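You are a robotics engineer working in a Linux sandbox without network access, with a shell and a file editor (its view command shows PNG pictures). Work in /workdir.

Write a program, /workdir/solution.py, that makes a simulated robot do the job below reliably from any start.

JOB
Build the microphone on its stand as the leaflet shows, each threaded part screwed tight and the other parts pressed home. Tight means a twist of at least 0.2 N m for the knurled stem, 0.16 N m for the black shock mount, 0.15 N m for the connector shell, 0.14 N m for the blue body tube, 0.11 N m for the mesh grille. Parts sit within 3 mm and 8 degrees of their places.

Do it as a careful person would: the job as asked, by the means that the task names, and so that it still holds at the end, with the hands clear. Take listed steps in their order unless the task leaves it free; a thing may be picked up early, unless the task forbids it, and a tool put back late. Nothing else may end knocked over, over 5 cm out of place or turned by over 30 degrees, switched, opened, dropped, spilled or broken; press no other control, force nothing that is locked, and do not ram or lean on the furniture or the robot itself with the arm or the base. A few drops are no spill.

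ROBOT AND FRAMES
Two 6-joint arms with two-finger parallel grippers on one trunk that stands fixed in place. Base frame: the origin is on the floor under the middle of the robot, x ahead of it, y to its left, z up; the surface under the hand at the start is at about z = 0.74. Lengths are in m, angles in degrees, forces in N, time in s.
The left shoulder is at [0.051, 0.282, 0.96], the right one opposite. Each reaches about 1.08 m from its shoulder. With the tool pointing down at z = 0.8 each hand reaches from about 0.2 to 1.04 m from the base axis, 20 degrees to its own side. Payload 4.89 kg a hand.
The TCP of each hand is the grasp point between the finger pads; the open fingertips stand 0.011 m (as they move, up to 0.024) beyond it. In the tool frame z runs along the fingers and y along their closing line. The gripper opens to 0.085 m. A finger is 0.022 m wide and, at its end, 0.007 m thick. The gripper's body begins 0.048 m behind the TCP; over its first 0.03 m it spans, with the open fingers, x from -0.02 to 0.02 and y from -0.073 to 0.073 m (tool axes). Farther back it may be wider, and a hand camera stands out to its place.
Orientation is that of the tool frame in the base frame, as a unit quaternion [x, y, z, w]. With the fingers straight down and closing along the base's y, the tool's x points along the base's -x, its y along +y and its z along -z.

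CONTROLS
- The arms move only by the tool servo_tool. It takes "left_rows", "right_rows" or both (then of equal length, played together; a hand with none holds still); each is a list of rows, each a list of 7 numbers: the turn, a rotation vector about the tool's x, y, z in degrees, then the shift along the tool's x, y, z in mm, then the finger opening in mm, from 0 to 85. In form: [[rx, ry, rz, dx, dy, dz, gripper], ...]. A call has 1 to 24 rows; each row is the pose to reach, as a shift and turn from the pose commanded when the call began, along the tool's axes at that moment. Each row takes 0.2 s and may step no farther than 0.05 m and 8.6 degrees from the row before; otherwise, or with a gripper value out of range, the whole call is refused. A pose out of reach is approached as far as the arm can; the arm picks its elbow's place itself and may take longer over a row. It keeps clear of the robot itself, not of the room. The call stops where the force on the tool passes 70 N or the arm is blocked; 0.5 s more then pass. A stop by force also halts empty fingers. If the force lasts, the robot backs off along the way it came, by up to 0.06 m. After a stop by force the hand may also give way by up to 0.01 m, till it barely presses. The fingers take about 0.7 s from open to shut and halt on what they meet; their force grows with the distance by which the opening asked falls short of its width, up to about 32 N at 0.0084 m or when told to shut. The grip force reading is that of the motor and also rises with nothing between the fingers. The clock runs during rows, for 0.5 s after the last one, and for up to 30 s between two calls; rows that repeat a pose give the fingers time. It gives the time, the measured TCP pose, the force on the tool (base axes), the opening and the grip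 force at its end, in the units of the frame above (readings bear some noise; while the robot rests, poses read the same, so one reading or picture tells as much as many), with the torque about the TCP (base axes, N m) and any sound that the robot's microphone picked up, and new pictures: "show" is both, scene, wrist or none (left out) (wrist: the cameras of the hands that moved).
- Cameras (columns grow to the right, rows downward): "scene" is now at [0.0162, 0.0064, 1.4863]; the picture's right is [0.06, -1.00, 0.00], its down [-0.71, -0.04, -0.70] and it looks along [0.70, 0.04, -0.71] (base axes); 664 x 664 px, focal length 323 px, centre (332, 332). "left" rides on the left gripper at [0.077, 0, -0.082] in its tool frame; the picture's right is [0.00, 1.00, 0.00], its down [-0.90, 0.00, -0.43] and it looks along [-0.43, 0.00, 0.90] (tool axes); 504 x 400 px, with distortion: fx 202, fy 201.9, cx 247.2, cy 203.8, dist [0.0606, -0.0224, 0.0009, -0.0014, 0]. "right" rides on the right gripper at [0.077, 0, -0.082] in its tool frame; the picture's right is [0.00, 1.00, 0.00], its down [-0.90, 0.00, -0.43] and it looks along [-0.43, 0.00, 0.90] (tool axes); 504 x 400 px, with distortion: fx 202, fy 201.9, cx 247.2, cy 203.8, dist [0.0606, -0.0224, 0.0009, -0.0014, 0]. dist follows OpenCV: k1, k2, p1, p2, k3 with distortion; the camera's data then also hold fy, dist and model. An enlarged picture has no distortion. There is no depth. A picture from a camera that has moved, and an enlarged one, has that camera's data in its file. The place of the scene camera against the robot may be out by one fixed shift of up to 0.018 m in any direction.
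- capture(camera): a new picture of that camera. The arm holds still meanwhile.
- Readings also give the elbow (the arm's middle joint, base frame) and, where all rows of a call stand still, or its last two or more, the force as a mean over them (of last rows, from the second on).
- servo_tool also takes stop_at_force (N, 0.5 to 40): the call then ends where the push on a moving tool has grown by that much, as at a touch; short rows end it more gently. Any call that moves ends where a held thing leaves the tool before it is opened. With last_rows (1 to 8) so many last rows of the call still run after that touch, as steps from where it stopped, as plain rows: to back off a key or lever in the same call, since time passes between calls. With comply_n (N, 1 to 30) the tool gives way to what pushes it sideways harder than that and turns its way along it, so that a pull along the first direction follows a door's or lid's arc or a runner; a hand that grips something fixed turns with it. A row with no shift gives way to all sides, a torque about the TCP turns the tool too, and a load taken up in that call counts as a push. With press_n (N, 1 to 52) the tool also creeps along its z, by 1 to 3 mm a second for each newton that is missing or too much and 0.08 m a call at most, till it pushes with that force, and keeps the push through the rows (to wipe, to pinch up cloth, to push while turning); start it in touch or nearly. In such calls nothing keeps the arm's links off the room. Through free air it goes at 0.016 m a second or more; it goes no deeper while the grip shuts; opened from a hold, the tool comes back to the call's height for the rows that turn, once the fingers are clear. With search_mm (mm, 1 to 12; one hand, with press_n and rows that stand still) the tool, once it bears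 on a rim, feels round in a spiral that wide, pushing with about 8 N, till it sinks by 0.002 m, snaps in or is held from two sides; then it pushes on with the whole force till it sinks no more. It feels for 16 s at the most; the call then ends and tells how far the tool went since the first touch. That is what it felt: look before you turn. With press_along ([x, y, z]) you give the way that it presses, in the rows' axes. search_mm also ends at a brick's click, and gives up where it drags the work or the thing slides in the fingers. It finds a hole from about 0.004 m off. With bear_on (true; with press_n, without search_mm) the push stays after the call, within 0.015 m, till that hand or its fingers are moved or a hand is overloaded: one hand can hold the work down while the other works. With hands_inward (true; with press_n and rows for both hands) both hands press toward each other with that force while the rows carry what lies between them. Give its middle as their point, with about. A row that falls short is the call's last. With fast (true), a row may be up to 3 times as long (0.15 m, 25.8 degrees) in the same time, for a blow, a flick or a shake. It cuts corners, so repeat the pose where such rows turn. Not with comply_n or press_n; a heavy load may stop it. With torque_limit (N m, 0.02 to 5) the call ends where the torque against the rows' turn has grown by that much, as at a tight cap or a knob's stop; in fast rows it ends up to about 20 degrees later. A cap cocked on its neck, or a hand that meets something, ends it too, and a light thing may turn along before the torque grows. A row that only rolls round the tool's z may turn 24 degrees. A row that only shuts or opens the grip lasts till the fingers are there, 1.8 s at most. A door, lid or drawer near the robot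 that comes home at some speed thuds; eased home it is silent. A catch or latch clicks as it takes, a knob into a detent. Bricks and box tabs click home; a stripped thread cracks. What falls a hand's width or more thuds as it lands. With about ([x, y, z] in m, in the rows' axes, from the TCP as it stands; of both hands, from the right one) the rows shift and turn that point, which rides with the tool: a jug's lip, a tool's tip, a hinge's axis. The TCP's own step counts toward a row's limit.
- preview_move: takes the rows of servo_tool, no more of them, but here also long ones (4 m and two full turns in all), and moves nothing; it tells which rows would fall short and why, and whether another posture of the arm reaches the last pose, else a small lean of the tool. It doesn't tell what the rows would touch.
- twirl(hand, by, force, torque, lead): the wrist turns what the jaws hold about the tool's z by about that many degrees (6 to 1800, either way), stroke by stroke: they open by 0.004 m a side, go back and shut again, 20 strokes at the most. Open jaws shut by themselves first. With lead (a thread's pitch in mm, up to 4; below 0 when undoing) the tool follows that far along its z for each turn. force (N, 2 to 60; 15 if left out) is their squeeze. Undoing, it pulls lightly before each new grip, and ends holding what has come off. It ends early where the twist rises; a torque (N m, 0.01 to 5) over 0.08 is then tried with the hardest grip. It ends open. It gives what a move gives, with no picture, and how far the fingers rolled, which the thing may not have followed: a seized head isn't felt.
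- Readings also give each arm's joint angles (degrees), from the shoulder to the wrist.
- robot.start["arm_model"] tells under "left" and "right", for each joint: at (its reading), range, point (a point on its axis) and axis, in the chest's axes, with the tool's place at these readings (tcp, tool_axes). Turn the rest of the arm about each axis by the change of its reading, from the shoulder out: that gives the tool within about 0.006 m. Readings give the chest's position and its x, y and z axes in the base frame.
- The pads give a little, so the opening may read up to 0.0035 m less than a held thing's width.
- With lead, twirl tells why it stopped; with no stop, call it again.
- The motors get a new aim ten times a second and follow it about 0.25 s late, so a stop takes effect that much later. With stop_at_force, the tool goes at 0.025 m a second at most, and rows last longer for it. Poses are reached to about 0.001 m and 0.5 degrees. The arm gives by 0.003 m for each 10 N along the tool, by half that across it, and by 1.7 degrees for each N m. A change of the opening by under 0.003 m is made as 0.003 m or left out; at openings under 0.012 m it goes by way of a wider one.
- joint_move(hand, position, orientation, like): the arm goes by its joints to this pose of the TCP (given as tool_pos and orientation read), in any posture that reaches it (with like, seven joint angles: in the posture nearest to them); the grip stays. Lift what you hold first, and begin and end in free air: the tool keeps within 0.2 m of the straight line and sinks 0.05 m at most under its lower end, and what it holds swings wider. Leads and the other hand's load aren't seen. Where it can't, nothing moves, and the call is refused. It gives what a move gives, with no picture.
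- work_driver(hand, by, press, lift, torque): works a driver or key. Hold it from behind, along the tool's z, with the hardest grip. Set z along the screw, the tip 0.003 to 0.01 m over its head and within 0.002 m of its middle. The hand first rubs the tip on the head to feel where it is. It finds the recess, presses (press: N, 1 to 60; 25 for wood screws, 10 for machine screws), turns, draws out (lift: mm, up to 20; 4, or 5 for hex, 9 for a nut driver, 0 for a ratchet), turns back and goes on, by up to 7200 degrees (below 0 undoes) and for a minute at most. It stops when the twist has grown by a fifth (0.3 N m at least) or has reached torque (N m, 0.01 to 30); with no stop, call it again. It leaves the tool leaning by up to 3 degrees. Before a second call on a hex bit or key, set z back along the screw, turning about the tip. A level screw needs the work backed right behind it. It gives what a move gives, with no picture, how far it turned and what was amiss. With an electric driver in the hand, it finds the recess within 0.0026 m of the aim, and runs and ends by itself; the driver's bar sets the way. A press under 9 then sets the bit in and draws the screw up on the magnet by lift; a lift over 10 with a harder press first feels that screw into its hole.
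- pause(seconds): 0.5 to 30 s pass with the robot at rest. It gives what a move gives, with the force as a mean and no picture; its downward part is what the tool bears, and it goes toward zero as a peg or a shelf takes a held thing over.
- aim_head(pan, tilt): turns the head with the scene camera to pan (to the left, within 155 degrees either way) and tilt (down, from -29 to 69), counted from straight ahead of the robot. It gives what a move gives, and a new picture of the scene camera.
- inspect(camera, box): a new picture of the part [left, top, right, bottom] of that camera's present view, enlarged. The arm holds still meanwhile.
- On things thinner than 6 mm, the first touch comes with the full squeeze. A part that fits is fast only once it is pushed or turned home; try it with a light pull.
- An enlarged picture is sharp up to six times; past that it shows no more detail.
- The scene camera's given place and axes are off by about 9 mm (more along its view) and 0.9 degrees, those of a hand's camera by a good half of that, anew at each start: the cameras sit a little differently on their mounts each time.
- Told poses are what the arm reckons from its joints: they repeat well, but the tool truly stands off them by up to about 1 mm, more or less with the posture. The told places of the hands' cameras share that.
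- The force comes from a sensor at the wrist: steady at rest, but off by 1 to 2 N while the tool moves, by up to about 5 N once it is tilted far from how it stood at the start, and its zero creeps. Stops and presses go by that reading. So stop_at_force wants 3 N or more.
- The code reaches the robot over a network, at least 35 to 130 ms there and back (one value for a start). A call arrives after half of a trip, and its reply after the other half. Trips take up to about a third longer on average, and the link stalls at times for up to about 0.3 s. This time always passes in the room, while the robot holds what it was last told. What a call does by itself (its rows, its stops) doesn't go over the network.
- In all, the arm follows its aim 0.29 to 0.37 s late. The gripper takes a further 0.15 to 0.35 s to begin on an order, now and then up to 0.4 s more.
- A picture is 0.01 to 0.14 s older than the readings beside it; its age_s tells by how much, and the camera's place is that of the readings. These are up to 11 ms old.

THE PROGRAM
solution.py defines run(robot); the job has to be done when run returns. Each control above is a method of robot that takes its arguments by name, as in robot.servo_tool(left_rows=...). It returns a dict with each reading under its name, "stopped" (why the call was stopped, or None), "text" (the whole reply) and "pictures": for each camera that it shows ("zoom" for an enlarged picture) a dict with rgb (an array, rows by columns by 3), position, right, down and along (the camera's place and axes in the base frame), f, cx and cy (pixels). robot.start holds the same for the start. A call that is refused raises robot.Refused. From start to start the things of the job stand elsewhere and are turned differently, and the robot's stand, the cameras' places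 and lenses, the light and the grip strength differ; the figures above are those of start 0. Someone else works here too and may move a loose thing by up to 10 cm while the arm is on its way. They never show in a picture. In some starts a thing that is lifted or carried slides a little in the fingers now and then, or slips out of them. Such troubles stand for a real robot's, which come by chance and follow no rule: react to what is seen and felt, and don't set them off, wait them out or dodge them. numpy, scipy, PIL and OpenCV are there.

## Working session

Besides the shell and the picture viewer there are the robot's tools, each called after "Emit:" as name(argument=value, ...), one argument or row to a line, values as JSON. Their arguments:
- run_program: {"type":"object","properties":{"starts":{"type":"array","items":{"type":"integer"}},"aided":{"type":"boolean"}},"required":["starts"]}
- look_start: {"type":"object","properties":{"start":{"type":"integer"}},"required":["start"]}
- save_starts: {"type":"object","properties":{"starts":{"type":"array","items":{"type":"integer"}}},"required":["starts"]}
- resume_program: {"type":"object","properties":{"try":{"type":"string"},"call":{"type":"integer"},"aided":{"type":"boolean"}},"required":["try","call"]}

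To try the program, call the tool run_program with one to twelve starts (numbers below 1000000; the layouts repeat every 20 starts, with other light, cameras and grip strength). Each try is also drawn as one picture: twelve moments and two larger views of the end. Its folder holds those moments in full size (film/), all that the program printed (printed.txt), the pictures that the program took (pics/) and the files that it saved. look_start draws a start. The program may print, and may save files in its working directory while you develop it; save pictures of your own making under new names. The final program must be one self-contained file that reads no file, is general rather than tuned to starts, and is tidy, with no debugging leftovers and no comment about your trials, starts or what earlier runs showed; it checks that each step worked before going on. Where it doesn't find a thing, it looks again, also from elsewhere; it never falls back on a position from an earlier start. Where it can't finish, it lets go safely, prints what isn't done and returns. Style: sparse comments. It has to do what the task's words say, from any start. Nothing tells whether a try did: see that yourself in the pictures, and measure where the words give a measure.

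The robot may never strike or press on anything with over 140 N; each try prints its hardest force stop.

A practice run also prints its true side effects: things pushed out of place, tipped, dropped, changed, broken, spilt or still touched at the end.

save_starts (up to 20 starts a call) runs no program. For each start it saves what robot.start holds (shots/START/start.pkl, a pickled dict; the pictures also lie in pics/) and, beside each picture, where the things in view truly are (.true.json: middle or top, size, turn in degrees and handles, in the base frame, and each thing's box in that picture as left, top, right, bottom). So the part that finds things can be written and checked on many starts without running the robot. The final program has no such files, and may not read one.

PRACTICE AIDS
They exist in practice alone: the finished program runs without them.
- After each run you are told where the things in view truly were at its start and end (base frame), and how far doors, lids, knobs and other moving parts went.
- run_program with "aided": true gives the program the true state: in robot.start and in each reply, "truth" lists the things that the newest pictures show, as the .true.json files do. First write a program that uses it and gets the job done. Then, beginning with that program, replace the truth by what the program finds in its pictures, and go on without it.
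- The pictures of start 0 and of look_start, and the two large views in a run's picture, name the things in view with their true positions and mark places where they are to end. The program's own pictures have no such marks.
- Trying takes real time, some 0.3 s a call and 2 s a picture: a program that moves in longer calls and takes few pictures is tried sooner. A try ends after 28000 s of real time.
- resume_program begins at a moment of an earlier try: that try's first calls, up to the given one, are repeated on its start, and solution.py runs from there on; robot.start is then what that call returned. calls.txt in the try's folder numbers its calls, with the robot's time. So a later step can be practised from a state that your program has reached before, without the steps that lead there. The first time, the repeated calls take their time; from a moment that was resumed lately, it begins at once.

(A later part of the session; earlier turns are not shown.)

```bash
cd /workdir; cat src/h_plan.py src/i_job.py
```

```text
# ---------------------------------------------------------------- choosing grasps and places

# The ways to hold a part: the line along which the fingers close (None: any way across its axis),
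# the width there, and the heights at which they may touch, in mm.
GRIPS = {
    "damper": [(None, 42, (4.6,))],
    "stem": [(None, 26, (14, 21)), (EZ, 38, (19,))],
    "mount": [(None, 55, (26,))],
    "shell": [(None, 48, (20,))],
    "transformer": [(None, 34, (9,))],
    "circuit board": [(EX, 30, (24, 34, 44)), (EY, 2, (43,)), (EZ, 49, (24.5,))],
    "tube": [(None, 47.8, (25, 40, 55, 70))],
    "deck": [(None, 22, (14,)), (None, 44, (7,))],
    "capsule": [(EX, 32, (26,)), (EY, 9, (26,)), (EZ, 42, (21,))],
    "grille": [(None, 50.3, (22, 36, 50, 62)), (EZ, 71.5, (35.75,))],
    "pop screen": [(EY, 11.6, (238,))],
}

# Where on the pad the part may lie: to the side and behind the fingertip in mm, and the cost of that.
PADS = [(0, 14, 0), (0, 8, 0.3), (0, 4, 0.8), (6, 5, 1), (-6, 5, 1), (8.5, 2.5, 1.6), (-8.5, 2.5, 1.6)]
APPROACH = 0.045
STEEPEST = 72
GOOD = 4

Grasp = namedtuple("Grasp", "T width opening cost")
Move = namedtuple("Move", "cost hand thing grasp goal")


def grasps(thing):
    """Batches of tool poses in the thing's frame that leave it untouched but for the pads, with their costs."""
    for line, width, heights in GRIPS[thing.name]:
        lines = turn(EZ, np.arange(0, 360, 15.0))[:, 0] if line is None else [line, -line]
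        R = np.concatenate([swing(EY, y) @ turn(EY, np.arange(0, 360, 10.0)) for y in lines])
        R = R[angle_between(R[:, :, 2] @ rot(thing.T).T, -EZ) < STEEPEST]
        for height in heights:
            for x, depth, cost in PADS:
                T = pose(EZ * height * MM - R @ [x * MM, 0, fingertip(width * MM) - depth * MM], R)
                balls = np.vstack([finger_balls((width + 3) * MM), hand_balls(width * MM)])
                free = (thing.distance(apply(T, balls[:, :3])) - balls[:, 3]).min(axis=-1) > 0.5 * MM
                slant = np.abs(axis_of(thing.T @ T[free], 1)[:, 2])
                yield T[free], width * MM, cost + 4 * slant + abs(height * MM - thing.middle[2]) / 0.03 + (line is EZ)


def passable(hand, poses, width, opening, ignore):
    """Which of the tool poses the hand can go to, grip at and rise from."""
    ok = np.arange(len(poses))
    for move, gape in ((poses, opening), (poses, width), (poses @ pose([0, 0, -APPROACH]), opening),
                       (poses @ pose([0, 0, -APPROACH / 2]), opening), (shifted(poses, EZ * 0.03), width)):
        if len(ok):
            ok = ok[hand.clearance(move[ok], gape, ignore) > 0]
    return ok


def feasible(hand, thing, batches, ignore=()):
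    """The grasps that the hand can take the thing by, the best first."""
    found = []
    for T, width, costs in batches:
        costs = costs + (angle_between(axis_of(thing.T @ T), -EZ) / 45) ** 2 + 0.2 * hand.effort(thing.T @ T)
        left = np.arange(len(T))
        for spare, dearer in ((0.012, 0), (0.006, 1)):
            opening = min(width + spare, WIDEST)
            ok = left[passable(hand, thing.T @ T[left], width, opening, (thing, *ignore))]
            found += [Grasp(T[i], width, opening, costs[i] + dearer) for i in ok]
            left = np.setdiff1d(left, ok)
    return sorted(found, key=lambda grasp: grasp.cost)


def free_spots(world, thing, count=6):
    """Places on the board with room for a hand all round, and near the thing."""
    spots = apply(world.bench.T, grid(*(BOARD_HALF - 0.045 - thing.reach / 2), 0.02))
    room = np.min([world.distance(spots + EZ * z, (thing,)) - radius
                   for z, radius in ((0.01, 0.045 + thing.reach / 2), (0.1, 0.1), (0.2, 0.14))], axis=0)
    costs = 25 * np.maximum(-room, 0) + norm(spots - thing.centre()) + 0.5 * norm(spots - pos(world.stack.T))
    costs[world.distance(spots + EZ * 0.01, (thing,)) < thing.reach + 0.008] = np.inf
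    chosen = []
    while len(chosen) < count and np.isfinite(costs.min()):
        chosen.append(spots[costs.argmin()])
        costs[norm(spots - chosen[-1]) < 0.06] = np.inf
    return chosen


def plan_move(hand, thing, tilt, options):
    """The best way to put the thing down at a free spot, at a tilt, with one of the given grasps."""
    rests = thing.resting(tilt, np.arange(0, 360, 20))
    ranked = []
    for grasp in options:
        T = rests[0] @ grasp.T
        lean = angle_between(axis_of(T), -EZ)
        if lean < STEEPEST and apply(T, finger_corners(grasp.width))[:, 2].min() > 0.7 * MM:
            ranked.append((grasp.cost + (lean / 45) ** 2, grasp))
    ranked.sort(key=lambda entry: entry[0])
    goals = np.array([shifted(rest, spot) for spot in free_spots(hand.world, thing) for rest in rests])
    for cost, grasp in ranked[:10] + ranked[10:130:4] if len(goals) else ():
        ok = passable(hand, goals @ grasp.T, grasp.width, min(grasp.width + 0.012, WIDEST), (thing,))
        if len(ok):
            turns = np.abs(hand.chain.inverse(goals[ok] @ grasp.T)[0] - hand.chain.inverse(thing.T @ grasp.T)[0])
            costs = ok // len(rests) * 0.3 + turns.max(axis=-1) / 180
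            if tilt:
                costs += angle_between(axis_of(goals[ok]), hand.chain.base * hand.chain.mirror - pos(goals[ok])) / 60
            return Move(cost, hand, thing, grasp, goals[ok[costs.argmin()]])
    return None


def best_move(world, thing, lying_cost):
    """The best way to stand a thing up at a free spot, or else to lay it there."""
    moves = []
    for rank, hand in enumerate(world.hands_for(thing.centre())):
        options = feasible(hand, thing, grasps(thing))
        lying = [tilt for tilt in STANCES[thing.name] if abs(tilt - 90) < 10 and thing.tilt > 45]
        for tilt, extra in [(0, 0)] + [(tilt, lying_cost + 3 * thing.moves) for tilt in lying]:
            if move := plan_move(hand, thing, tilt, options):
                moves.append(move._replace(cost=move.cost + extra + 0.5 * rank))
        if any(move.cost < GOOD for move in moves):
            break
    return min(moves, key=lambda move: move.cost, default=None)


def next_move(world, part):
    """The next move toward having the part stand free: of the part itself, or of another that is in the way."""
    moves = [move for move in [best_move(world, part, 3)] if move]
    if not moves or moves[0].cost > GOOD + 2:
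        loose = [thing for thing in world.known((part, world.stack)) if thing.name != "pop screen"]
        near = sorted(loose, key=lambda thing: norm(thing.centre() - part.centre()) - thing.reach)[:3]
        for rank, thing in enumerate(near):
            if norm(thing.centre() - part.centre()) - thing.reach - part.reach < 0.05 + 0.05 * (not moves):
                if move := best_move(world, thing, 0):
                    moves.append(move._replace(cost=move.cost + 4 + 2 * rank + 4 * thing.moves))
    if not moves:
        raise Trouble(f"no hand can get at the {part.name}")
    return min(moves, key=lambda move: move.cost)
# ---------------------------------------------------------------- the job

# Heights of the part's bottom over the board in mm: when home, when set on loosely, and when it misses and
# meets the rim. Then the grasp from above: closing line, width and fingertip height in mm. Then the push that
# gets it to enter and the one that gets it home (N), or the twist that makes it tight (N m).
Joint = namedtuple("Joint", "name seat rest rim line width tips nudge push twist keyed", defaults=(0, 0, 0, False))
JOINTS = [
    Joint("damper", 20.5, 20.5, 41, None, 42, 1.8, nudge=8, push=14),
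    Joint("stem", 30, 33, 41, None, 26, 7, twist=0.27),
    Joint("mount", 58, 61, 68, None, 55, 21, twist=0.3),
    Joint("shell", 73, 76, 89, None, 48, 16, twist=0.6),
    Joint("transformer", 108, 117, 117, None, 34, 3, nudge=20, push=26, keyed=True),
    Joint("circuit board", 124, 133, 133, EY, 2, 35, nudge=20, push=26, keyed=True),
    Joint("tube", 101, 104, 108, None, 47.8, 58, twist=0.4),
    Joint("deck", 182, 184, 188, None, 22, 9.8, push=26),
    Joint("capsule", 202, 211, 211, EY, 9, 18, nudge=13, push=20, keyed=True),
    Joint("grille", 181, 184, 190.5, None, 50.3, 45, twist=0.26),
    Joint("pop screen", 22.5, 24, 37, EY, 11.6, 228, push=20, keyed=True),
]
SQUEEZE = 0.011
LEAD = 1.0


class Job:
    def __init__(self, robot):
        self.robot, self.world, self.todo = robot, World(robot), list(JOINTS)

    def do(self):
        self.world.begin()
        while self.todo:
            self.insist(self.todo[0])
            self.todo.pop(0)

    def insist(self, joint):
        for attempt in range(9):
            try:
                if attempt:
                    self.let_go()
                    self.world.survey()
                return self.build_in(joint)
            except Trouble as trouble:
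                print(f"{joint.name}: {trouble}")
        raise Trouble(f"the {joint.name} would not go in")

    def seat(self, joint, height=None):
        aside = -SOCKET if joint.name == "pop screen" else 0
        return self.world.stack.T @ pose(np.array([0, aside, joint.seat if height is None else height]) * MM)

    def over_seat(self, joint, T):
        """How far a pose of the part lies beside its seat, and above it."""
        offset = pos(T) - pos(self.seat(joint))
        return norm(offset[:2]), offset[2]

    def build_in(self, joint):
        world, part = self.world, self.world.things[joint.name]
        hand, grasp = self.prepare(joint, part)
        self.take(hand, part, grasp)
        beside, above = self.over_seat(joint, hand.pose @ hand.hold)
        if beside > 2 * MM or above > entry(joint):
            self.lift(hand)
            self.mate(hand, joint)
        if joint.twist:
            self.screw(hand, joint)
        else:
            self.push_home(hand, joint)
        self.release(hand, part, self.seat(joint, joint.rest))
        self.verify(hand, joint, part)
        world.stack.add(part.name, inv(world.stack.T) @ self.seat(joint))
        del world.things[part.name]

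    def prepare(self, joint, part):
        """Gets the part to stand where it can be taken from above; returns the hand and the grasp."""
        world, turned = self.world, not joint.keyed
        for _ in range(24):
            for thing in (part, world.stack):
                if thing.T is None:
                    raise Trouble(f"the {thing.name} is nowhere to be seen")
            hand, grasp = self.from_above(joint, part)
            if hand is None:
                move = next_move(world, part)
                if move.thing.seen_by is move.hand:
                    self.shift(move)
                else:
                    world.sight(move.hand, move.thing)
            elif not turned:
                world.sight_foot(hand)
                turned, world.stack.seen_by = True, None
            elif world.stack.seen_by is not hand:
                point = pos(self.seat(joint, joint.rim))
                world.sight_stack(hand, world.look(hand, point, 0.05))
            elif part.seen_by is not hand:
                self.sight_part(hand, joint, part)
            else:
                return hand, grasp
        raise Trouble(f"the {part.name} can't be got ready")

    def sight_part(self, hand, joint, part):
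        if self.over_seat(joint, part.T)[0] < 0.012 or (part.name == "pop screen" and part.tilt < 20):
            self.sight_upright(hand, part)
        else:
            self.world.sight(hand, part)

    def sight_upright(self, hand, part):
        """Measures a part that sticks in something; returns the views."""
        world, others = self.world, self.world.placed(part)
        top = part.hull[:, 2].max()
        radius = min(part.reach, 0.05)
        point = apply(part.T, EZ[None] * max(top - radius, top / 2))[0]
        views = world.look(hand, point, radius + 0.025, 2, 0.05 + min(radius, top / 2), part)
        shifts = np.concatenate([grid(0.008, 0.008, 2 * MM) + EZ * z * MM for z in range(-8, 13, 2)])
        search(views, part, part.T[None], shifts, 2 * MM, others, grain=int(part.reach / radius * 12))
        for span in (4 * MM, 2 * MM, MM):
            match = fit(views, part, [3, 3, 3, 3, 3, 3], span, others)
        if np.mean(match) < 0.25:
            part.T = None
            raise Trouble(f"the {part.name} is not where it was")
        part.seen_by = hand
        return views

    def from_above(self, joint, part):
        """A hand and an upright grasp that serve both to take the part and to set it in."""
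        if part.tilt < 20:
            spins = np.arange(0, 360, 15.0) if joint.line is None else np.array([0, 180.0])
            T = pose(EZ * (joint.tips * MM + fingertip(joint.width * MM)), turn(EZ, spins) @ DOWN)
            ignore = (self.world.stack,) * bool(self.over_seat(joint, part.T)[0] < 0.012)
            for hand in self.world.hands_for(part.centre()):
                for grasp in feasible(hand, part, [(T, joint.width * MM, 0)], ignore):
                    if self.seat_for(hand, joint, inv(grasp.T)) is not None:
                        return hand, grasp
        return None, None

    def seat_for(self, hand, joint, hold):
        """The part's seat, turned so that the hand has the most room there."""
        seats = self.seat(joint) @ pose(R=turn(EZ, np.arange(0, 360, 180.0 if joint.keyed else 15.0)))
        tools, ignore = seats @ inv(hold), (self.world.stack, self.world.things[joint.name])
        moves = [tools, shifted(tools, EZ * 0.05)]
        moves += [tools @ pose(R=turn(EZ, roll)) for roll in range(-60, 121, 30) if joint.twist]
        held, hand.held = hand.held, None
        room = np.min([hand.clearance(T, min(joint.width * MM + 0.02, WIDEST), ignore) for T in moves], axis=0)
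        hand.held = held
        wrist = hand.chain.inverse(tools)[0][:, 5]
        costs = hand.effort(tools) - 200 * np.minimum(room, 0.012) + 5 * (np.abs(wrist + 25) > 55) * bool(joint.twist)
        return seats[np.where(room > 0, costs, np.inf).argmin()] if room.max() > 0 else None

    def take(self, hand, part, grasp):
        T = part.T @ grasp.T
        hand.travel(T @ pose([0, 0, -APPROACH]), grasp.opening)
        hand.settle(hand.aim)
        part.seen_by = None
        if hand.feel(T, 4 * MM) and gap(hand.pose, T)[0] > 2.5 * MM:
            raise Trouble(f"something is in the way of the fingers at the {part.name}")
        hand.rest()
        hold = inv(hand.pose) @ part.T
        hand.grip(grasp.width - SQUEEZE)
        if not -4.5 * MM < hand.width - grasp.width < 2.5 * MM:
            raise Trouble(f"the fingers did not get hold of the {part.name}")
        hand.held, hand.hold, part.T = part, squared(hold, inv(grasp.T), part), None

    def lift(self, hand):
        rise = 0.03
        if hand.feel(shifted(hand.aim, EZ * rise), 3 * MM, 12):
            raise Trouble(f"the {hand.held.name} doesn't come free")

    def check_hold(self, hand):
        """Looks at the part in the fingers, and takes note if it has slid."""
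        part, others = hand.held, self.world.placed()
        view = hand.picture(part.centre(hand.pose @ hand.hold), min(part.reach + 0.015, 0.1))
        tool = hand.pose
        part.T = tool @ hand.hold
        for span in (6 * MM, 3 * MM, 1.5 * MM):
            match = fit([view], part, [3, FIXED, 3, FIXED, 6, FIXED], span, others, frame=rot(tool))
        seen, part.T = inv(tool) @ part.T, None
        distance, angle = gap(seen, hand.hold)
        if distance > 1.5 * MM or angle > 2.5:
            hand.hold = seen

    def shift(self, move):
        hand, thing = move.hand, move.thing
        thing.moves += abs(thing.tilt - angle_between(axis_of(move.goal), EZ)) < 45
        self.take(hand, thing, move.grasp)
        self.lift(hand)
        self.put_down(hand, move.goal)

    def put_down(self, hand, goal):
        hand.travel(shifted(goal @ inv(hand.hold), EZ * 0.025))
        self.check_hold(hand)
        T = goal @ inv(hand.hold)
        hand.line(shifted(T, EZ * 0.02))
        if not hand.feel(shifted(T, EZ * 3 * MM), 3 * MM):
            hand.feel(shifted(T, -EZ * 4 * MM), 0.7 * MM, 4)
        self.release(hand, hand.held, goal)

    def release(self, hand, part, T):
        hand.held = None
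        hand.grip(max(hand.opening, hand.width + 0.012 * (hand.opening < hand.width - MM)))
        hand.rest(0.8)
        part.T, part.seen_by = T, None
        hand.line(hand.aim @ pose([0, 0, -APPROACH]), 0.008)

    def mate(self, hand, joint):
        """Brings the held part over its seat and feels for the way in: touch, rise, shift a little, touch again."""
        seat = self.seat_for(hand, joint, hand.hold)
        if seat is None:
            raise Trouble("the hand has no room over the stand")
        rim = shifted(seat, EZ * (joint.rim - joint.seat) * MM)
        hand.travel(shifted(rim @ inv(hand.hold), EZ * 0.02))
        self.check_hold(hand)
        X = rim @ inv(hand.hold)

        def where():
            return pos(hand.pose @ hand.hold) - pos(rim)

        hand.settle(shifted(X, EZ * 0.012))
        hand.rest()
        bias, field = where() * [1, 1, 0], grid(4 * MM, 4 * MM, 0.1 * MM)
        belief = 1 / (1 + (norm(field) / (0.8 * MM)) ** 2) ** 2
        if hand.feel(shifted(X, EZ * 3 * MM - bias), 2 * MM):
            raise Trouble("the part met something above its place")
        for count in range(30):
            guess = field[ndimage.gaussian_filter(belief.reshape(81, 81), 3).argmax()]
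            T = shifted(X, guess - bias + EZ * 1.5 * MM)
            hand.servo([shifted(hand.aim, EZ * max(0, pos(T)[2] - pos(hand.aim)[2])),
                        shifted(T, np.array([1.5, -1.5, 1]) * MM), T])
            depth = (joint.rim - joint.seat) * MM - entry(joint)
            hand.touch(-EZ * (depth + 3 * MM), 0.3 * MM, 3.5)
            landed = where()
            if landed[2] > -depth and joint.nudge:
                hand.press(joint.nudge * (1 + count / 40))
            if where()[2] < -depth:
                return
            bias += (landed - guess) * [1, 1, 0] / (count + 2)
            belief *= 1 - 0.9 / (1 + np.exp(np.minimum((norm((field - landed)[:, :2]) / MM - 0.4) / 0.05, 50)))
        raise Trouble("the part found no way in")

    def above_seat(self, hand, joint):
        return self.over_seat(joint, hand.pose @ hand.hold)[1]

    def push_home(self, hand, joint):
        hand.feel(shifted(hand.aim, -EZ * (self.above_seat(hand, joint) + MM)), MM)
        for force in (joint.push, joint.push + 8):
            hand.press(force, 10)
            if self.above_seat(hand, joint) < MM:
                break

    def screw(self, hand, joint):
        hand.feel(shifted(hand.aim, -EZ * max(self.above_seat(hand, joint) - MM, MM)), 0.7 * MM, 4)
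        start, hand.held, turned = hand.pose, None, 0
        for _ in range(6):
            hand.reply = self.robot.twirl(hand=hand.name, by=720, force=10, torque=0.08, lead=LEAD)
            hand.aim, hand.opening = hand.pose, hand.width
            rolled = abs(hand.reply["fingers rolled"])
            turned += rolled
            if hand.reply["stopped"] and (turned > 900 or rolled < 60):
                break
        hand.line(pose(pos(hand.aim), rot(start)))
        hand.grip(joint.width * MM - SQUEEZE)
        firm = 0
        for _ in range(10):
            before = hand.pose
            stopped = hand.servo(hand.aim @ pose(R=turn(EZ, np.arange(1, 17.0))), torque_limit=joint.twist)
            firm = firm + 1 if stopped and gap(before, hand.pose)[1] < 2 + 4 * joint.twist else 0
            if firm == 2:
                return
        self.release(hand, self.world.things[joint.name], self.seat(joint, joint.rest))
        raise Trouble("the thread did not get tight")

    def verify(self, hand, joint, part):
        part.T = self.seat(joint)
        views = self.sight_upright(hand, part)
        beside, above = self.over_seat(joint, part.T)
        if beside > 2.5 * MM or abs(above) > 1.2 * MM or part.tilt > 4:
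            raise Trouble(f"it sits {beside / MM:.1f} mm beside and {above / MM:.1f} mm above its place")
        self.world.stack.seen_by = None

    def let_go(self):
        """Puts down what a hand holds and gets the fingers clear."""
        for hand in self.world.hands:
            if hand.held is not None:
                self.lift(hand)
                part = hand.held
                part.T = hand.pose @ hand.hold
                grasp = Grasp(inv(hand.hold), hand.width, hand.width + 0.012, 0)
                hand.held = None
                moves = [plan_move(hand, part, tilt, [grasp]) for tilt in (0, *STANCES[part.name])]
                hand.held, part.T = part, None
                goal = next((move.goal for move in moves if move), None)
                if goal is None:
                    raise Trouble(f"there is no place to put the {part.name} down")
                self.put_down(hand, goal)
            elif gap(hand.aim, hand.home)[0] > 0.01 and hand.clearance(hand.aim[None])[0] < 0.01:
                hand.grip(hand.width + 0.008)
                hand.feel(hand.aim @ pose([0, 0, -APPROACH]), 4 * MM, 10)


def entry(joint):
    """The height over its seat below which a part has surely entered."""
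    gap_to_rest = joint.rim - (joint.seat if joint.nudge else joint.rest)
    return (joint.rim - joint.seat - min(gap_to_rest / 2, 3)) * MM


def squared(hold, planned, part):
    """The part's pose in the hand once the pads have centred it."""
    if len(GRIPS[part.name]) and GRIPS[part.name][0][0] is None and abs(axis_of(planned)[1]) < 0.5:
        R = swing(axis_of(hold), axis_of(hold) * [1, 0, 1]) @ rot(hold)
    else:
        line = EY @ rot(planned)
        R = swing(rot(hold) @ line, EY) @ rot(hold)
    contact = apply(inv(planned), np.array([[0, 0, fingertip(0.03) - 0.008]]))[0]
    p = apply(hold, contact[None])[0] * [1, 0, 1]
    return pose(p - R @ contact, R)


def run(robot):
    job = Job(robot)
    try:
        job.do()
    except (Trouble, robot.Refused) as trouble:
        print(f"Stopped: {trouble}. Not built in: {', '.join(joint.name for joint in job.todo)}.")
    try:
        job.let_go()
        for hand in job.world.hands:
            hand.park()
    except (Trouble, robot.Refused) as trouble:
        print(f"The hands are not clear: {trouble}.")
```

```bash
cd /workdir; cat dev/wrap.py dev/mock.py dev/vt.py dev/mont.py build.py; ls runs | tail -20; ls runs/040*/ | head -100; du -sh runs data shots; df -h . | tail -1
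```

```text
"""Development wrapper: logs what the job does, against the truth where aided."""
import sys,os,time,pickle,functools,traceback; sys.path.insert(0,'/workdir/dev')
import full
from full import *
from mock import named
from vt import draw
np.set_printoptions(precision=2,suppress=True,linewidth=220)
S=type('S',(),dict(n=0,truth={},t=0,depth=0,job=None,pic=0,verbose=False,stop=None))
def say(*a): print('%4d %5.0f '%(S.n,S.t)+' '*S.depth,*a,flush=True)
class Spy:
    def __init__(s,robot): s._r=robot; s.start=robot.start; s.Refused=robot.Refused
    def __getattr__(s,k):
        def f(**kw):
            r=getattr(s._r,k)(**kw); S.n+=1; S.t=r.get('t',S.t)
            if 'truth' in r and r.get('pictures'): S.truth.update(named(r['truth']))
            extra=[l[:90] for l in r['text'].split('\n') if l.startswith(('heard','fingers rolled','sound'))]
            h=kw.get('hand') or ('left' if 'left_rows' in kw else 'right')
            if extra or k=='twirl' or 'press_n' in kw or 'torque_limit' in kw or (S.verbose and k=='servo_tool'):
                say(' .',k[:5],{a:b for a,b in kw.items() if a in('press_n','torque_limit')} or '',extra or '',(r['stopped'] or '')[:18],'z%.1f'%((r[h+'_tool_pos'][2]-BOARD)/MM),'F',r[h+'_force'],'tz',r[h+'_wrist_torque'][2],'j6',r[h+'_joint angles'][6],'w%.1f'%(r[h+'_width']/MM))
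            return r
        return f
def err(th,T=None):
    T=th.T if T is None else T
    t=S.truth.get(th.name)
    if T is None: return 'lost'
    if not t: return ''
    c=pos(T) if th.name=='foot' else th.centre(T); d=(c-t['centre'])/MM
    if th.name=='foot': return 'err %s yaw %.1f'%(d[:2],wrap(heading(axis_of(T,0))-t['yaw']))
    return 'err %s tilt %.0f/%.0f'%(d,angle_between(axis_of(T),EZ),t['tilt'])+(' yaw %.1f'%wrap(heading(axis_of(T,0))-t['yaw'],180) if th.name in('transformer','circuit board','capsule','pop screen') else '')
def hook(cls,name,before=None,after=None):
    f=getattr(cls,name)
    @functools.wraps(f)
    def g(*a,**k):
        if before: before(*a,**k)
        try: r=f(*a,**k)
        except Trouble as e: say('!! in',name,e) if not hasattr(e,'told') else 0; e.told=1; raise
        if after: after(r,*a,**k)
        return r
    setattr(cls,name,g)
last={}
def _fit(r,views,thing,*a,**k): last['fit']=(r,views,thing,thing.T)
hook(full,'fit',after=_fit)
def shot(tag):
    r,views,th,T=last['fit']; keep=th.T; th.T=T
    cv2.imwrite('o%04d_%s.jpg'%(S.n,tag.replace(' ','')),np.hstack([draw(v,[th]) for v in views])[...,::-1]); th.T=keep
    return 'm%s'%r
def _rating(r,*a,**k): last['rating']=last.get('rating',[])[-3:]+[r]
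hook(World,'rating',after=_rating)
hook(World,'calibrate',after=lambda r,w,h:say('calibrated',h.name,pos(h.eye.fix)/MM,rotvec(rot(h.eye.fix)),shot('cal'),err(w.stack),'mat',h.eye.mat))
hook(World,'find_rest',after=lambda r,w,t:[say('  ',th.name,err(th)) for th in w.things.values() if th.T is None or th.name in S.truth and th.name!='foot' and norm((th.centre()-S.truth[th.name]['centre'])[:2])>.004] and 0 or say('surveyed; missing',[t.name for t in w.missing()]))
hook(World,'sweep',before=lambda w,*a:w.missing() and say('sweep for',[t.name for t in w.missing()]))
hook(World,'sight',after=lambda r,w,h,th:say('sight',h.name,th.name,shot('sight'+th.name),np.array(last['rating'][-2:]),err(th)))
hook(World,'sight_stack',after=lambda r,w,h,*a:say('stack',h.name,shot('stack'),err(w.stack)))
hook(World,'sight_foot',after=lambda r,w,h,*a:say('foot',h.name,err(w.stack)))
hook(Job,'sight_upright',after=lambda r,j,h,th:say('upright',th.name,shot('up'+th.name),err(th),'over seat',np.array(j.over_seat(j.todo[0],th.T))/MM))
def _save(j,joint):
    say('=====',joint.name,'cpu %.0f'%time.process_time()); w=j.world; hs=w.hands; keep=(j.robot,w.robot,[h.reply for h in hs])
    j.robot=w.robot=None
    for h in hs: h.robot=None; h.reply={k:v for k,v in h.reply.items() if k!='pictures'}
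    pickle.dump(j,open('job_%s_%d.pkl'%(joint.name.replace(' ',''),S.n),'wb'))
    j.robot=w.robot=keep[0]
    for h in hs: h.robot=keep[0]
    if S.stop==joint.name: raise SystemExit
hook(Job,'insist',before=_save)
hook(Job,'shift',before=lambda j,m:say('shift',m.thing.name,m.hand.name,'cost %.1f'%m.cost,'lean %.0f->%.0f'%(angle_between(axis_of(m.thing.T@m.grasp.T),-EZ),angle_between(axis_of(m.goal@m.grasp.T),-EZ)),'tilt %.0f'%angle_between(axis_of(m.goal),EZ),'w%.0f'%(m.grasp.width/MM),'to',pos(m.goal)[:2]))
hook(Job,'take',after=lambda r,j,h,p,g:say('took',p.name,'w%.1f'%(h.width/MM),'f',h.read('finger_force'),'hold off plan',pos(h.hold)/MM-pos(inv(g.T))/MM))
def _held(r,j,h):
    m=shot('hold'); T=last['fit'][3]; seen=inv(h.pose)@T; b=last['hold']
    say('hold',m,'seen-before',(pos(seen)-pos(b))/MM,rotvec(rot(seen)@rot(b).T),'' if h.hold is b else 'TAKEN',err(h.held,h.pose@h.hold))
hook(Job,'check_hold',before=lambda j,h:last.update(hold=h.hold),after=_held)
def _touch(r,h,way,step,force=4):
    if force==3.5 and h.held: j=S.job; say('  hop',(pos(h.pose@h.hold)-pos(j.seat(j.todo[0],j.todo[0].rim)))/MM,'S' if r else '',h.read('force'))
hook(Hand,'touch',after=_touch)
def run(robot,resume=None,stop=None,verbose=False):
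    spy=Spy(robot); S.stop,S.verbose=stop,verbose
    if resume:
        import glob; f=glob.glob('/workdir/runs/%s*/job_%s_*.pkl'%resume)[0]; S.n=int(f[:-4].split('_')[-1])
        st=pickle.load(open('/workdir/shots/0/start.pkl','rb')); spy.start={**st,**robot.start,'pictures':st['pictures']}
        j=pickle.load(open(f,'rb')); j.robot=j.world.robot=spy
        for h in j.world.hands: h.robot=spy
        j.world.begin=lambda:0
        class Fake(Job):
            def __new__(c,r): return j
        S.job=j; del j.world.begin; World.begin=lambda s:0; full.Job=Fake
    else: hook(Job,'do',before=lambda j:setattr(S,'job',j))
    try: full.run(spy)
    except SystemExit: pass
    except Exception: traceback.print_exc(file=sys.stdout)
    say('end cpu %.0f'%time.process_time())
from vt import *
KEYS={'foot':'foot','damper':'damper','stem':'stem','mount':'mount','shell':'shell','transformer':'transformer','circuit board':'circuit','tube':'tube','deck':'deck','capsule':'gold','grille':'grille','pop screen':'pop','bench':'work board'}
def named(things): return {k:t for k,v in KEYS.items() for t in things if v in t['name']}
class Mock:
    def __init__(s,n): s.start=pickle.load(open(f'/workdir/shots/{n}/start.pkl','rb'))
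def mock(n):
    W=World(Mock(n)); T={}
    for f in glob.glob(f'/workdir/shots/{n}/pics/*.true.json'): T.update(named(json.load(open(f))['things']))
    for s in SETS:
        if s%20==n: T={**{k:v for k,v in pickle.load(open(f'/workdir/data/{s}.pkl','rb'))[1].items() if v},**T}
    for k,o in OLD.items():
        if k not in T and o in T: T[k]=T[o]
    W.bench.T=pose([*T['bench']['centre'][:2],BOARD],turn(EZ,T['bench']['yaw']))
    for k,th in W.things.items():
        if k=='pop screen': th.T=W.bench.T@pose([*HOLDER*MM,.002]); continue
        if k not in T: print('  no truth',k); continue
        t=T[k]; tilt=STANCES[k][0]
        yaw=t['yaw']+(90 if k in('stem','tube','grille') else 0)
        th.T=shifted(th.resting(tilt,[yaw])[0],[*t['centre'][:2],BOARD])
    for h in W.hands: h.aim=h.home
    return W,T
if __name__=='__main__':
  for n in map(int,sys.argv[1:]):
    W,T=mock(n); line=[]; t0=time.time()
    for k in 'damper,stem,mount,shell,transformer,circuit board,tube,deck,capsule,grille'.split(','):
        th=W.things[k]
        if th.T is None: continue
        res='NONE'
        for i,h in enumerate(W.hands_for(th.centre())):
            opts=feasible(h,th,grasps(th))
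            if th.tilt<5 and any(angle_between(axis_of(g.T),-EZ)<1 for g in opts): res='top'; break
            p=plan_move(h,th,0,opts)
            if p: res='up%d/%d'%(angle_between(axis_of(th.T@p[0].T),-EZ),p[0].cost*10); break
            p=plan_move(h,th,STANCES[k][0],opts)
            if p: res='MOVE%d'%(p[0].cost*10); break
        if res!='top': line.append(k[:4]+' '+res+"'"*i)
        del W.things[k]; W.stack.add(k,pose([0,0,{'damper':20,'stem':30,'mount':58,'shell':73,'transformer':108,'circuit board':124,'tube':101,'deck':182,'capsule':202,'grille':181}[k]*MM]))
    print(n,' | '.join(line),'%.0fs'%(time.time()-t0),flush=True)
import sys,pickle,time,glob,json; sys.path.insert(0,'/workdir/dev')
from full import *
np.set_printoptions(precision=3,suppress=True,linewidth=200)
OLD={'circuit board':'pcb','pop screen':'pop','bench':'board'}
SETS=(100,102,107,201,203,204,205,206,208,209,211,214,217)
def load(s):
    L,T=pickle.load(open(f'/workdir/data/{s}.pkl','rb'))
    for p in L: p['rgb']=cv2.imdecode(p['png'],1)
    return L,{n:T.get(OLD.get(n,n)) for n in PIECES}
def fingers(tool,width):
    half,tip=width/2/MM,fingertip(width)/MM
    return [(Box('black',(26,18,70),(0,s*(half+8),tip-34)),tool) for s in (-1,1)]
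def draw(view,models,others=(),gain=1.6,zoom=1):
    raw=getattr(view,'raw',view.rgb)
    im=np.clip(255*(raw/255.)**(1/gain),0,255).astype(np.uint8)
    im=cv2.resize(im,None,fx=zoom,fy=zoom,interpolation=cv2.INTER_CUBIC)
    for m in models:
        if m.T is None: continue
        px=view.pixel(m.centre()); P,n,_=view.edges(m,m.T,max(5*px/zoom,m.reach/100),view.blockers+list(others))
        for u in view.project(P):
            u=(u+.5)*zoom-.5
            if np.abs(u).max()<5000: cv2.circle(im,tuple(np.round(u*16).astype(int)),10,(255,255,0),-1,cv2.LINE_AA,4)
    return im
def sheet(ims,cols,out='/tmp/m1.png'):
    h=max(i.shape[0] for i in ims); w=max(i.shape[1] for i in ims); rows=-(-len(ims)//cols)
    W=np.zeros((rows*h,cols*w,3),np.uint8)
    for k,i in enumerate(ims): W[k//cols*h:k//cols*h+i.shape[0],k%cols*w:k%cols*w+i.shape[1]]=i
    cv2.imwrite(out,W[...,::-1])
def mkview(p,eye):
    v=View(p,eye,fingers(p['tool'],p['width']) if p.get('tool') is not None else ()); v.raw=p['rgb']; return v
import sys,glob
from PIL import Image, ImageDraw
def mont(files,cols,out,size=None,gamma=1.0):
    ims=[Image.open(f).convert('RGB') for f in files]
    w,h=size or (max(i.width for i in ims),max(i.height for i in ims))
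    rows=(len(ims)+cols-1)//cols
    W=Image.new('RGB',(cols*w,rows*h))
    for k,(im,f) in enumerate(zip(ims,files)):
        if size:
            s=min(w/im.width,h/im.height); im=im.resize((int(im.width*s),int(im.height*s)),Image.LANCZOS)
        if gamma!=1: im=im.point([int(255*(i/255)**gamma) for i in range(256)]*3)
        ImageDraw.Draw(im).text((2,2),f.split('/')[-1],fill=(255,255,0))
        W.paste(im,((k%cols)*w,(k//cols)*h))
    W.save(out)
if __name__=='__main__':
    import argparse
    a=argparse.ArgumentParser(); a.add_argument('files',nargs='+'); a.add_argument('-c',type=int,default=3); a.add_argument('-o',default='/tmp/m.png'); a.add_argument('-s',type=int,nargs=2); a.add_argument('-g',type=float,default=1.0)
    a=a.parse_args(); mont(a.files,a.c,a.o,a.s,a.g)
import glob,sys
text='\n\n'.join(open(f).read().strip('\n')+'\n' for f in sorted(glob.glob('/workdir/src/*.py')))
open('/workdir/dev/full.py','w').write(text)
if 'final' in sys.argv: open('/workdir/solution.py','w').write(text)
033_start18
034_start18
035_start18
036_start18
037_start100
037_start102
037_start104
037_start107
038_start201
038_start203
038_start204
038_start205
038_start206
038_start208
038_start209
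038_start211
038_start214
038_start217
039_start18
040_start18
calls.txt
film
film.png
job_damper_63.pkl
job_mount_428.pkl
job_shell_479.pkl
job_stem_112.pkl
o0034_cal.jpg
o0060_cal.jpg
o0070_stack.jpg
o0077_sightdamper.jpg
o0087_hold.jpg
o0112_updamper.jpg
o0119_sightgrille.jpg
o0129_hold.jpg
o0159_sightstem.jpg
o0170_hold.jpg
o0183_stack.jpg
o0190_sightstem.jpg
o0200_hold.jpg
o0243_sightstem.jpg
o0253_hold.jpg
o0267_sightstem.jpg
o0278_hold.jpg
o0291_stack.jpg
o0298_sightstem.jpg
o0308_hold.jpg
o0335_upstem.jpg
o0350_stack.jpg
o0357_upstem.jpg
o0380_upstem.jpg
o0395_stack.jpg
o0402_upstem.jpg
o0428_upstem.jpg
o0436_stack.jpg
o0443_sightmount.jpg
o0453_hold.jpg
o0479_upmount.jpg
pics
printed.txt
solution.py
451M	runs
68M	data
71M	shots
/dev/vda        252G  2.1G   80G   3% /
```

```bash
cd /workdir; python dev/mont.py runs/040*/o*_hold.jpg -c 3 -s 560 445 -o /tmp/m.png; grep -n "hold\|took\|shift" runs/040*/printed.txt | cut -c1-220
```

```text
9:  83   170  took damper w38.3 f 22.1 hold off plan [-0.34  0.   -0.14]
10:  87   176  hold m[0.51] seen-before [-2.16  0.    2.23] [-0.   -1.55 -0.  ] TAKEN err [ 2.9   0.17 -1.63] tilt 2/0
20: 119   239  shift grille right cost 4.2 lean 10->10 tilt 90 w50 to [ 0.69 -0.26]
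21: 125   255  took grille w48.8 f 32.4 hold off plan [0.79 0.01 0.93]
22: 129   261  hold m[0.61] seen-before [ 0.99  0.   -0.42] [ 0.   -0.47 -0.  ]  err [1.11 0.43 0.55] tilt 90/90
28: 159   313  shift stem left cost 3.0 lean 40->50 tilt 0 w26 to [0.58 0.28]
29: 165   326  took stem w25.7 f 37.4 hold off plan [ 0.38  0.   -0.17]
30: 170   336  hold m[0.76] seen-before [-2.43  0.   13.85] [-0.   13.37  0.  ] TAKEN err [  0.17  -5.11 -10.98] tilt 13/1
33: 196   381  took stem w26.1 f 37.9 hold off plan [0.26 0.   0.26]
34: 200   388  hold m[0.59] seen-before [-3.12  0.    4.54] [-0.    3.23  0.  ] TAKEN err [ 4.18  0.3  -4.58] tilt 3/0
52: 243   497  shift stem right cost 5.2 lean 10->10 tilt 90 w38 to [0.47 0.09]
53: 249   509  took stem w38.0 f 38.3 hold off plan [ 0.29 -0.    0.02]
54: 253   516  hold m[0.71] seen-before [-3.7  -0.    5.44] [-0.   -0.01  0.  ] TAKEN err [ 4.58 -2.57 -4.16] tilt 90/90
56: 267   545  shift stem left cost 2.9 lean 40->50 tilt 0 w26 to [0.46 0.08]
57: 273   557  took stem w25.7 f 36.1 hold off plan [ 0.16 -0.03  0.3 ]
58: 278   566  hold m[0.68] seen-before [-2.3   0.    8.73] [0.   6.23 0.  ] TAKEN err [-2.67 -1.04 -6.77] tilt 6/0
61: 304   609  took stem w26.1 f 37.6 hold off plan [ 0.45 -0.    0.05]
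62: 308   615  hold m[0.58] seen-before [-2.19 -0.    4.09] [-0.    2.86  0.  ] TAKEN err [ 3.81 -0.78 -4.2 ] tilt 3/0
75: 363   794  took stem w25.7 f 35.2 hold off plan [ 0.67 -0.    0.1 ]
85: 408   870  took stem w25.7 f 37.9 hold off plan [-0.36 -0.   -0.39]
97: 449   964  took mount w53.5 f 32.5 hold off plan [-0.    0.    0.79]
98: 453   971  hold m[0.43] seen-before [-0.33  0.    0.36] [ 0.   -0.85  0.  ]  err [ 0.36 -0.92 -0.  ] tilt 0/0
```

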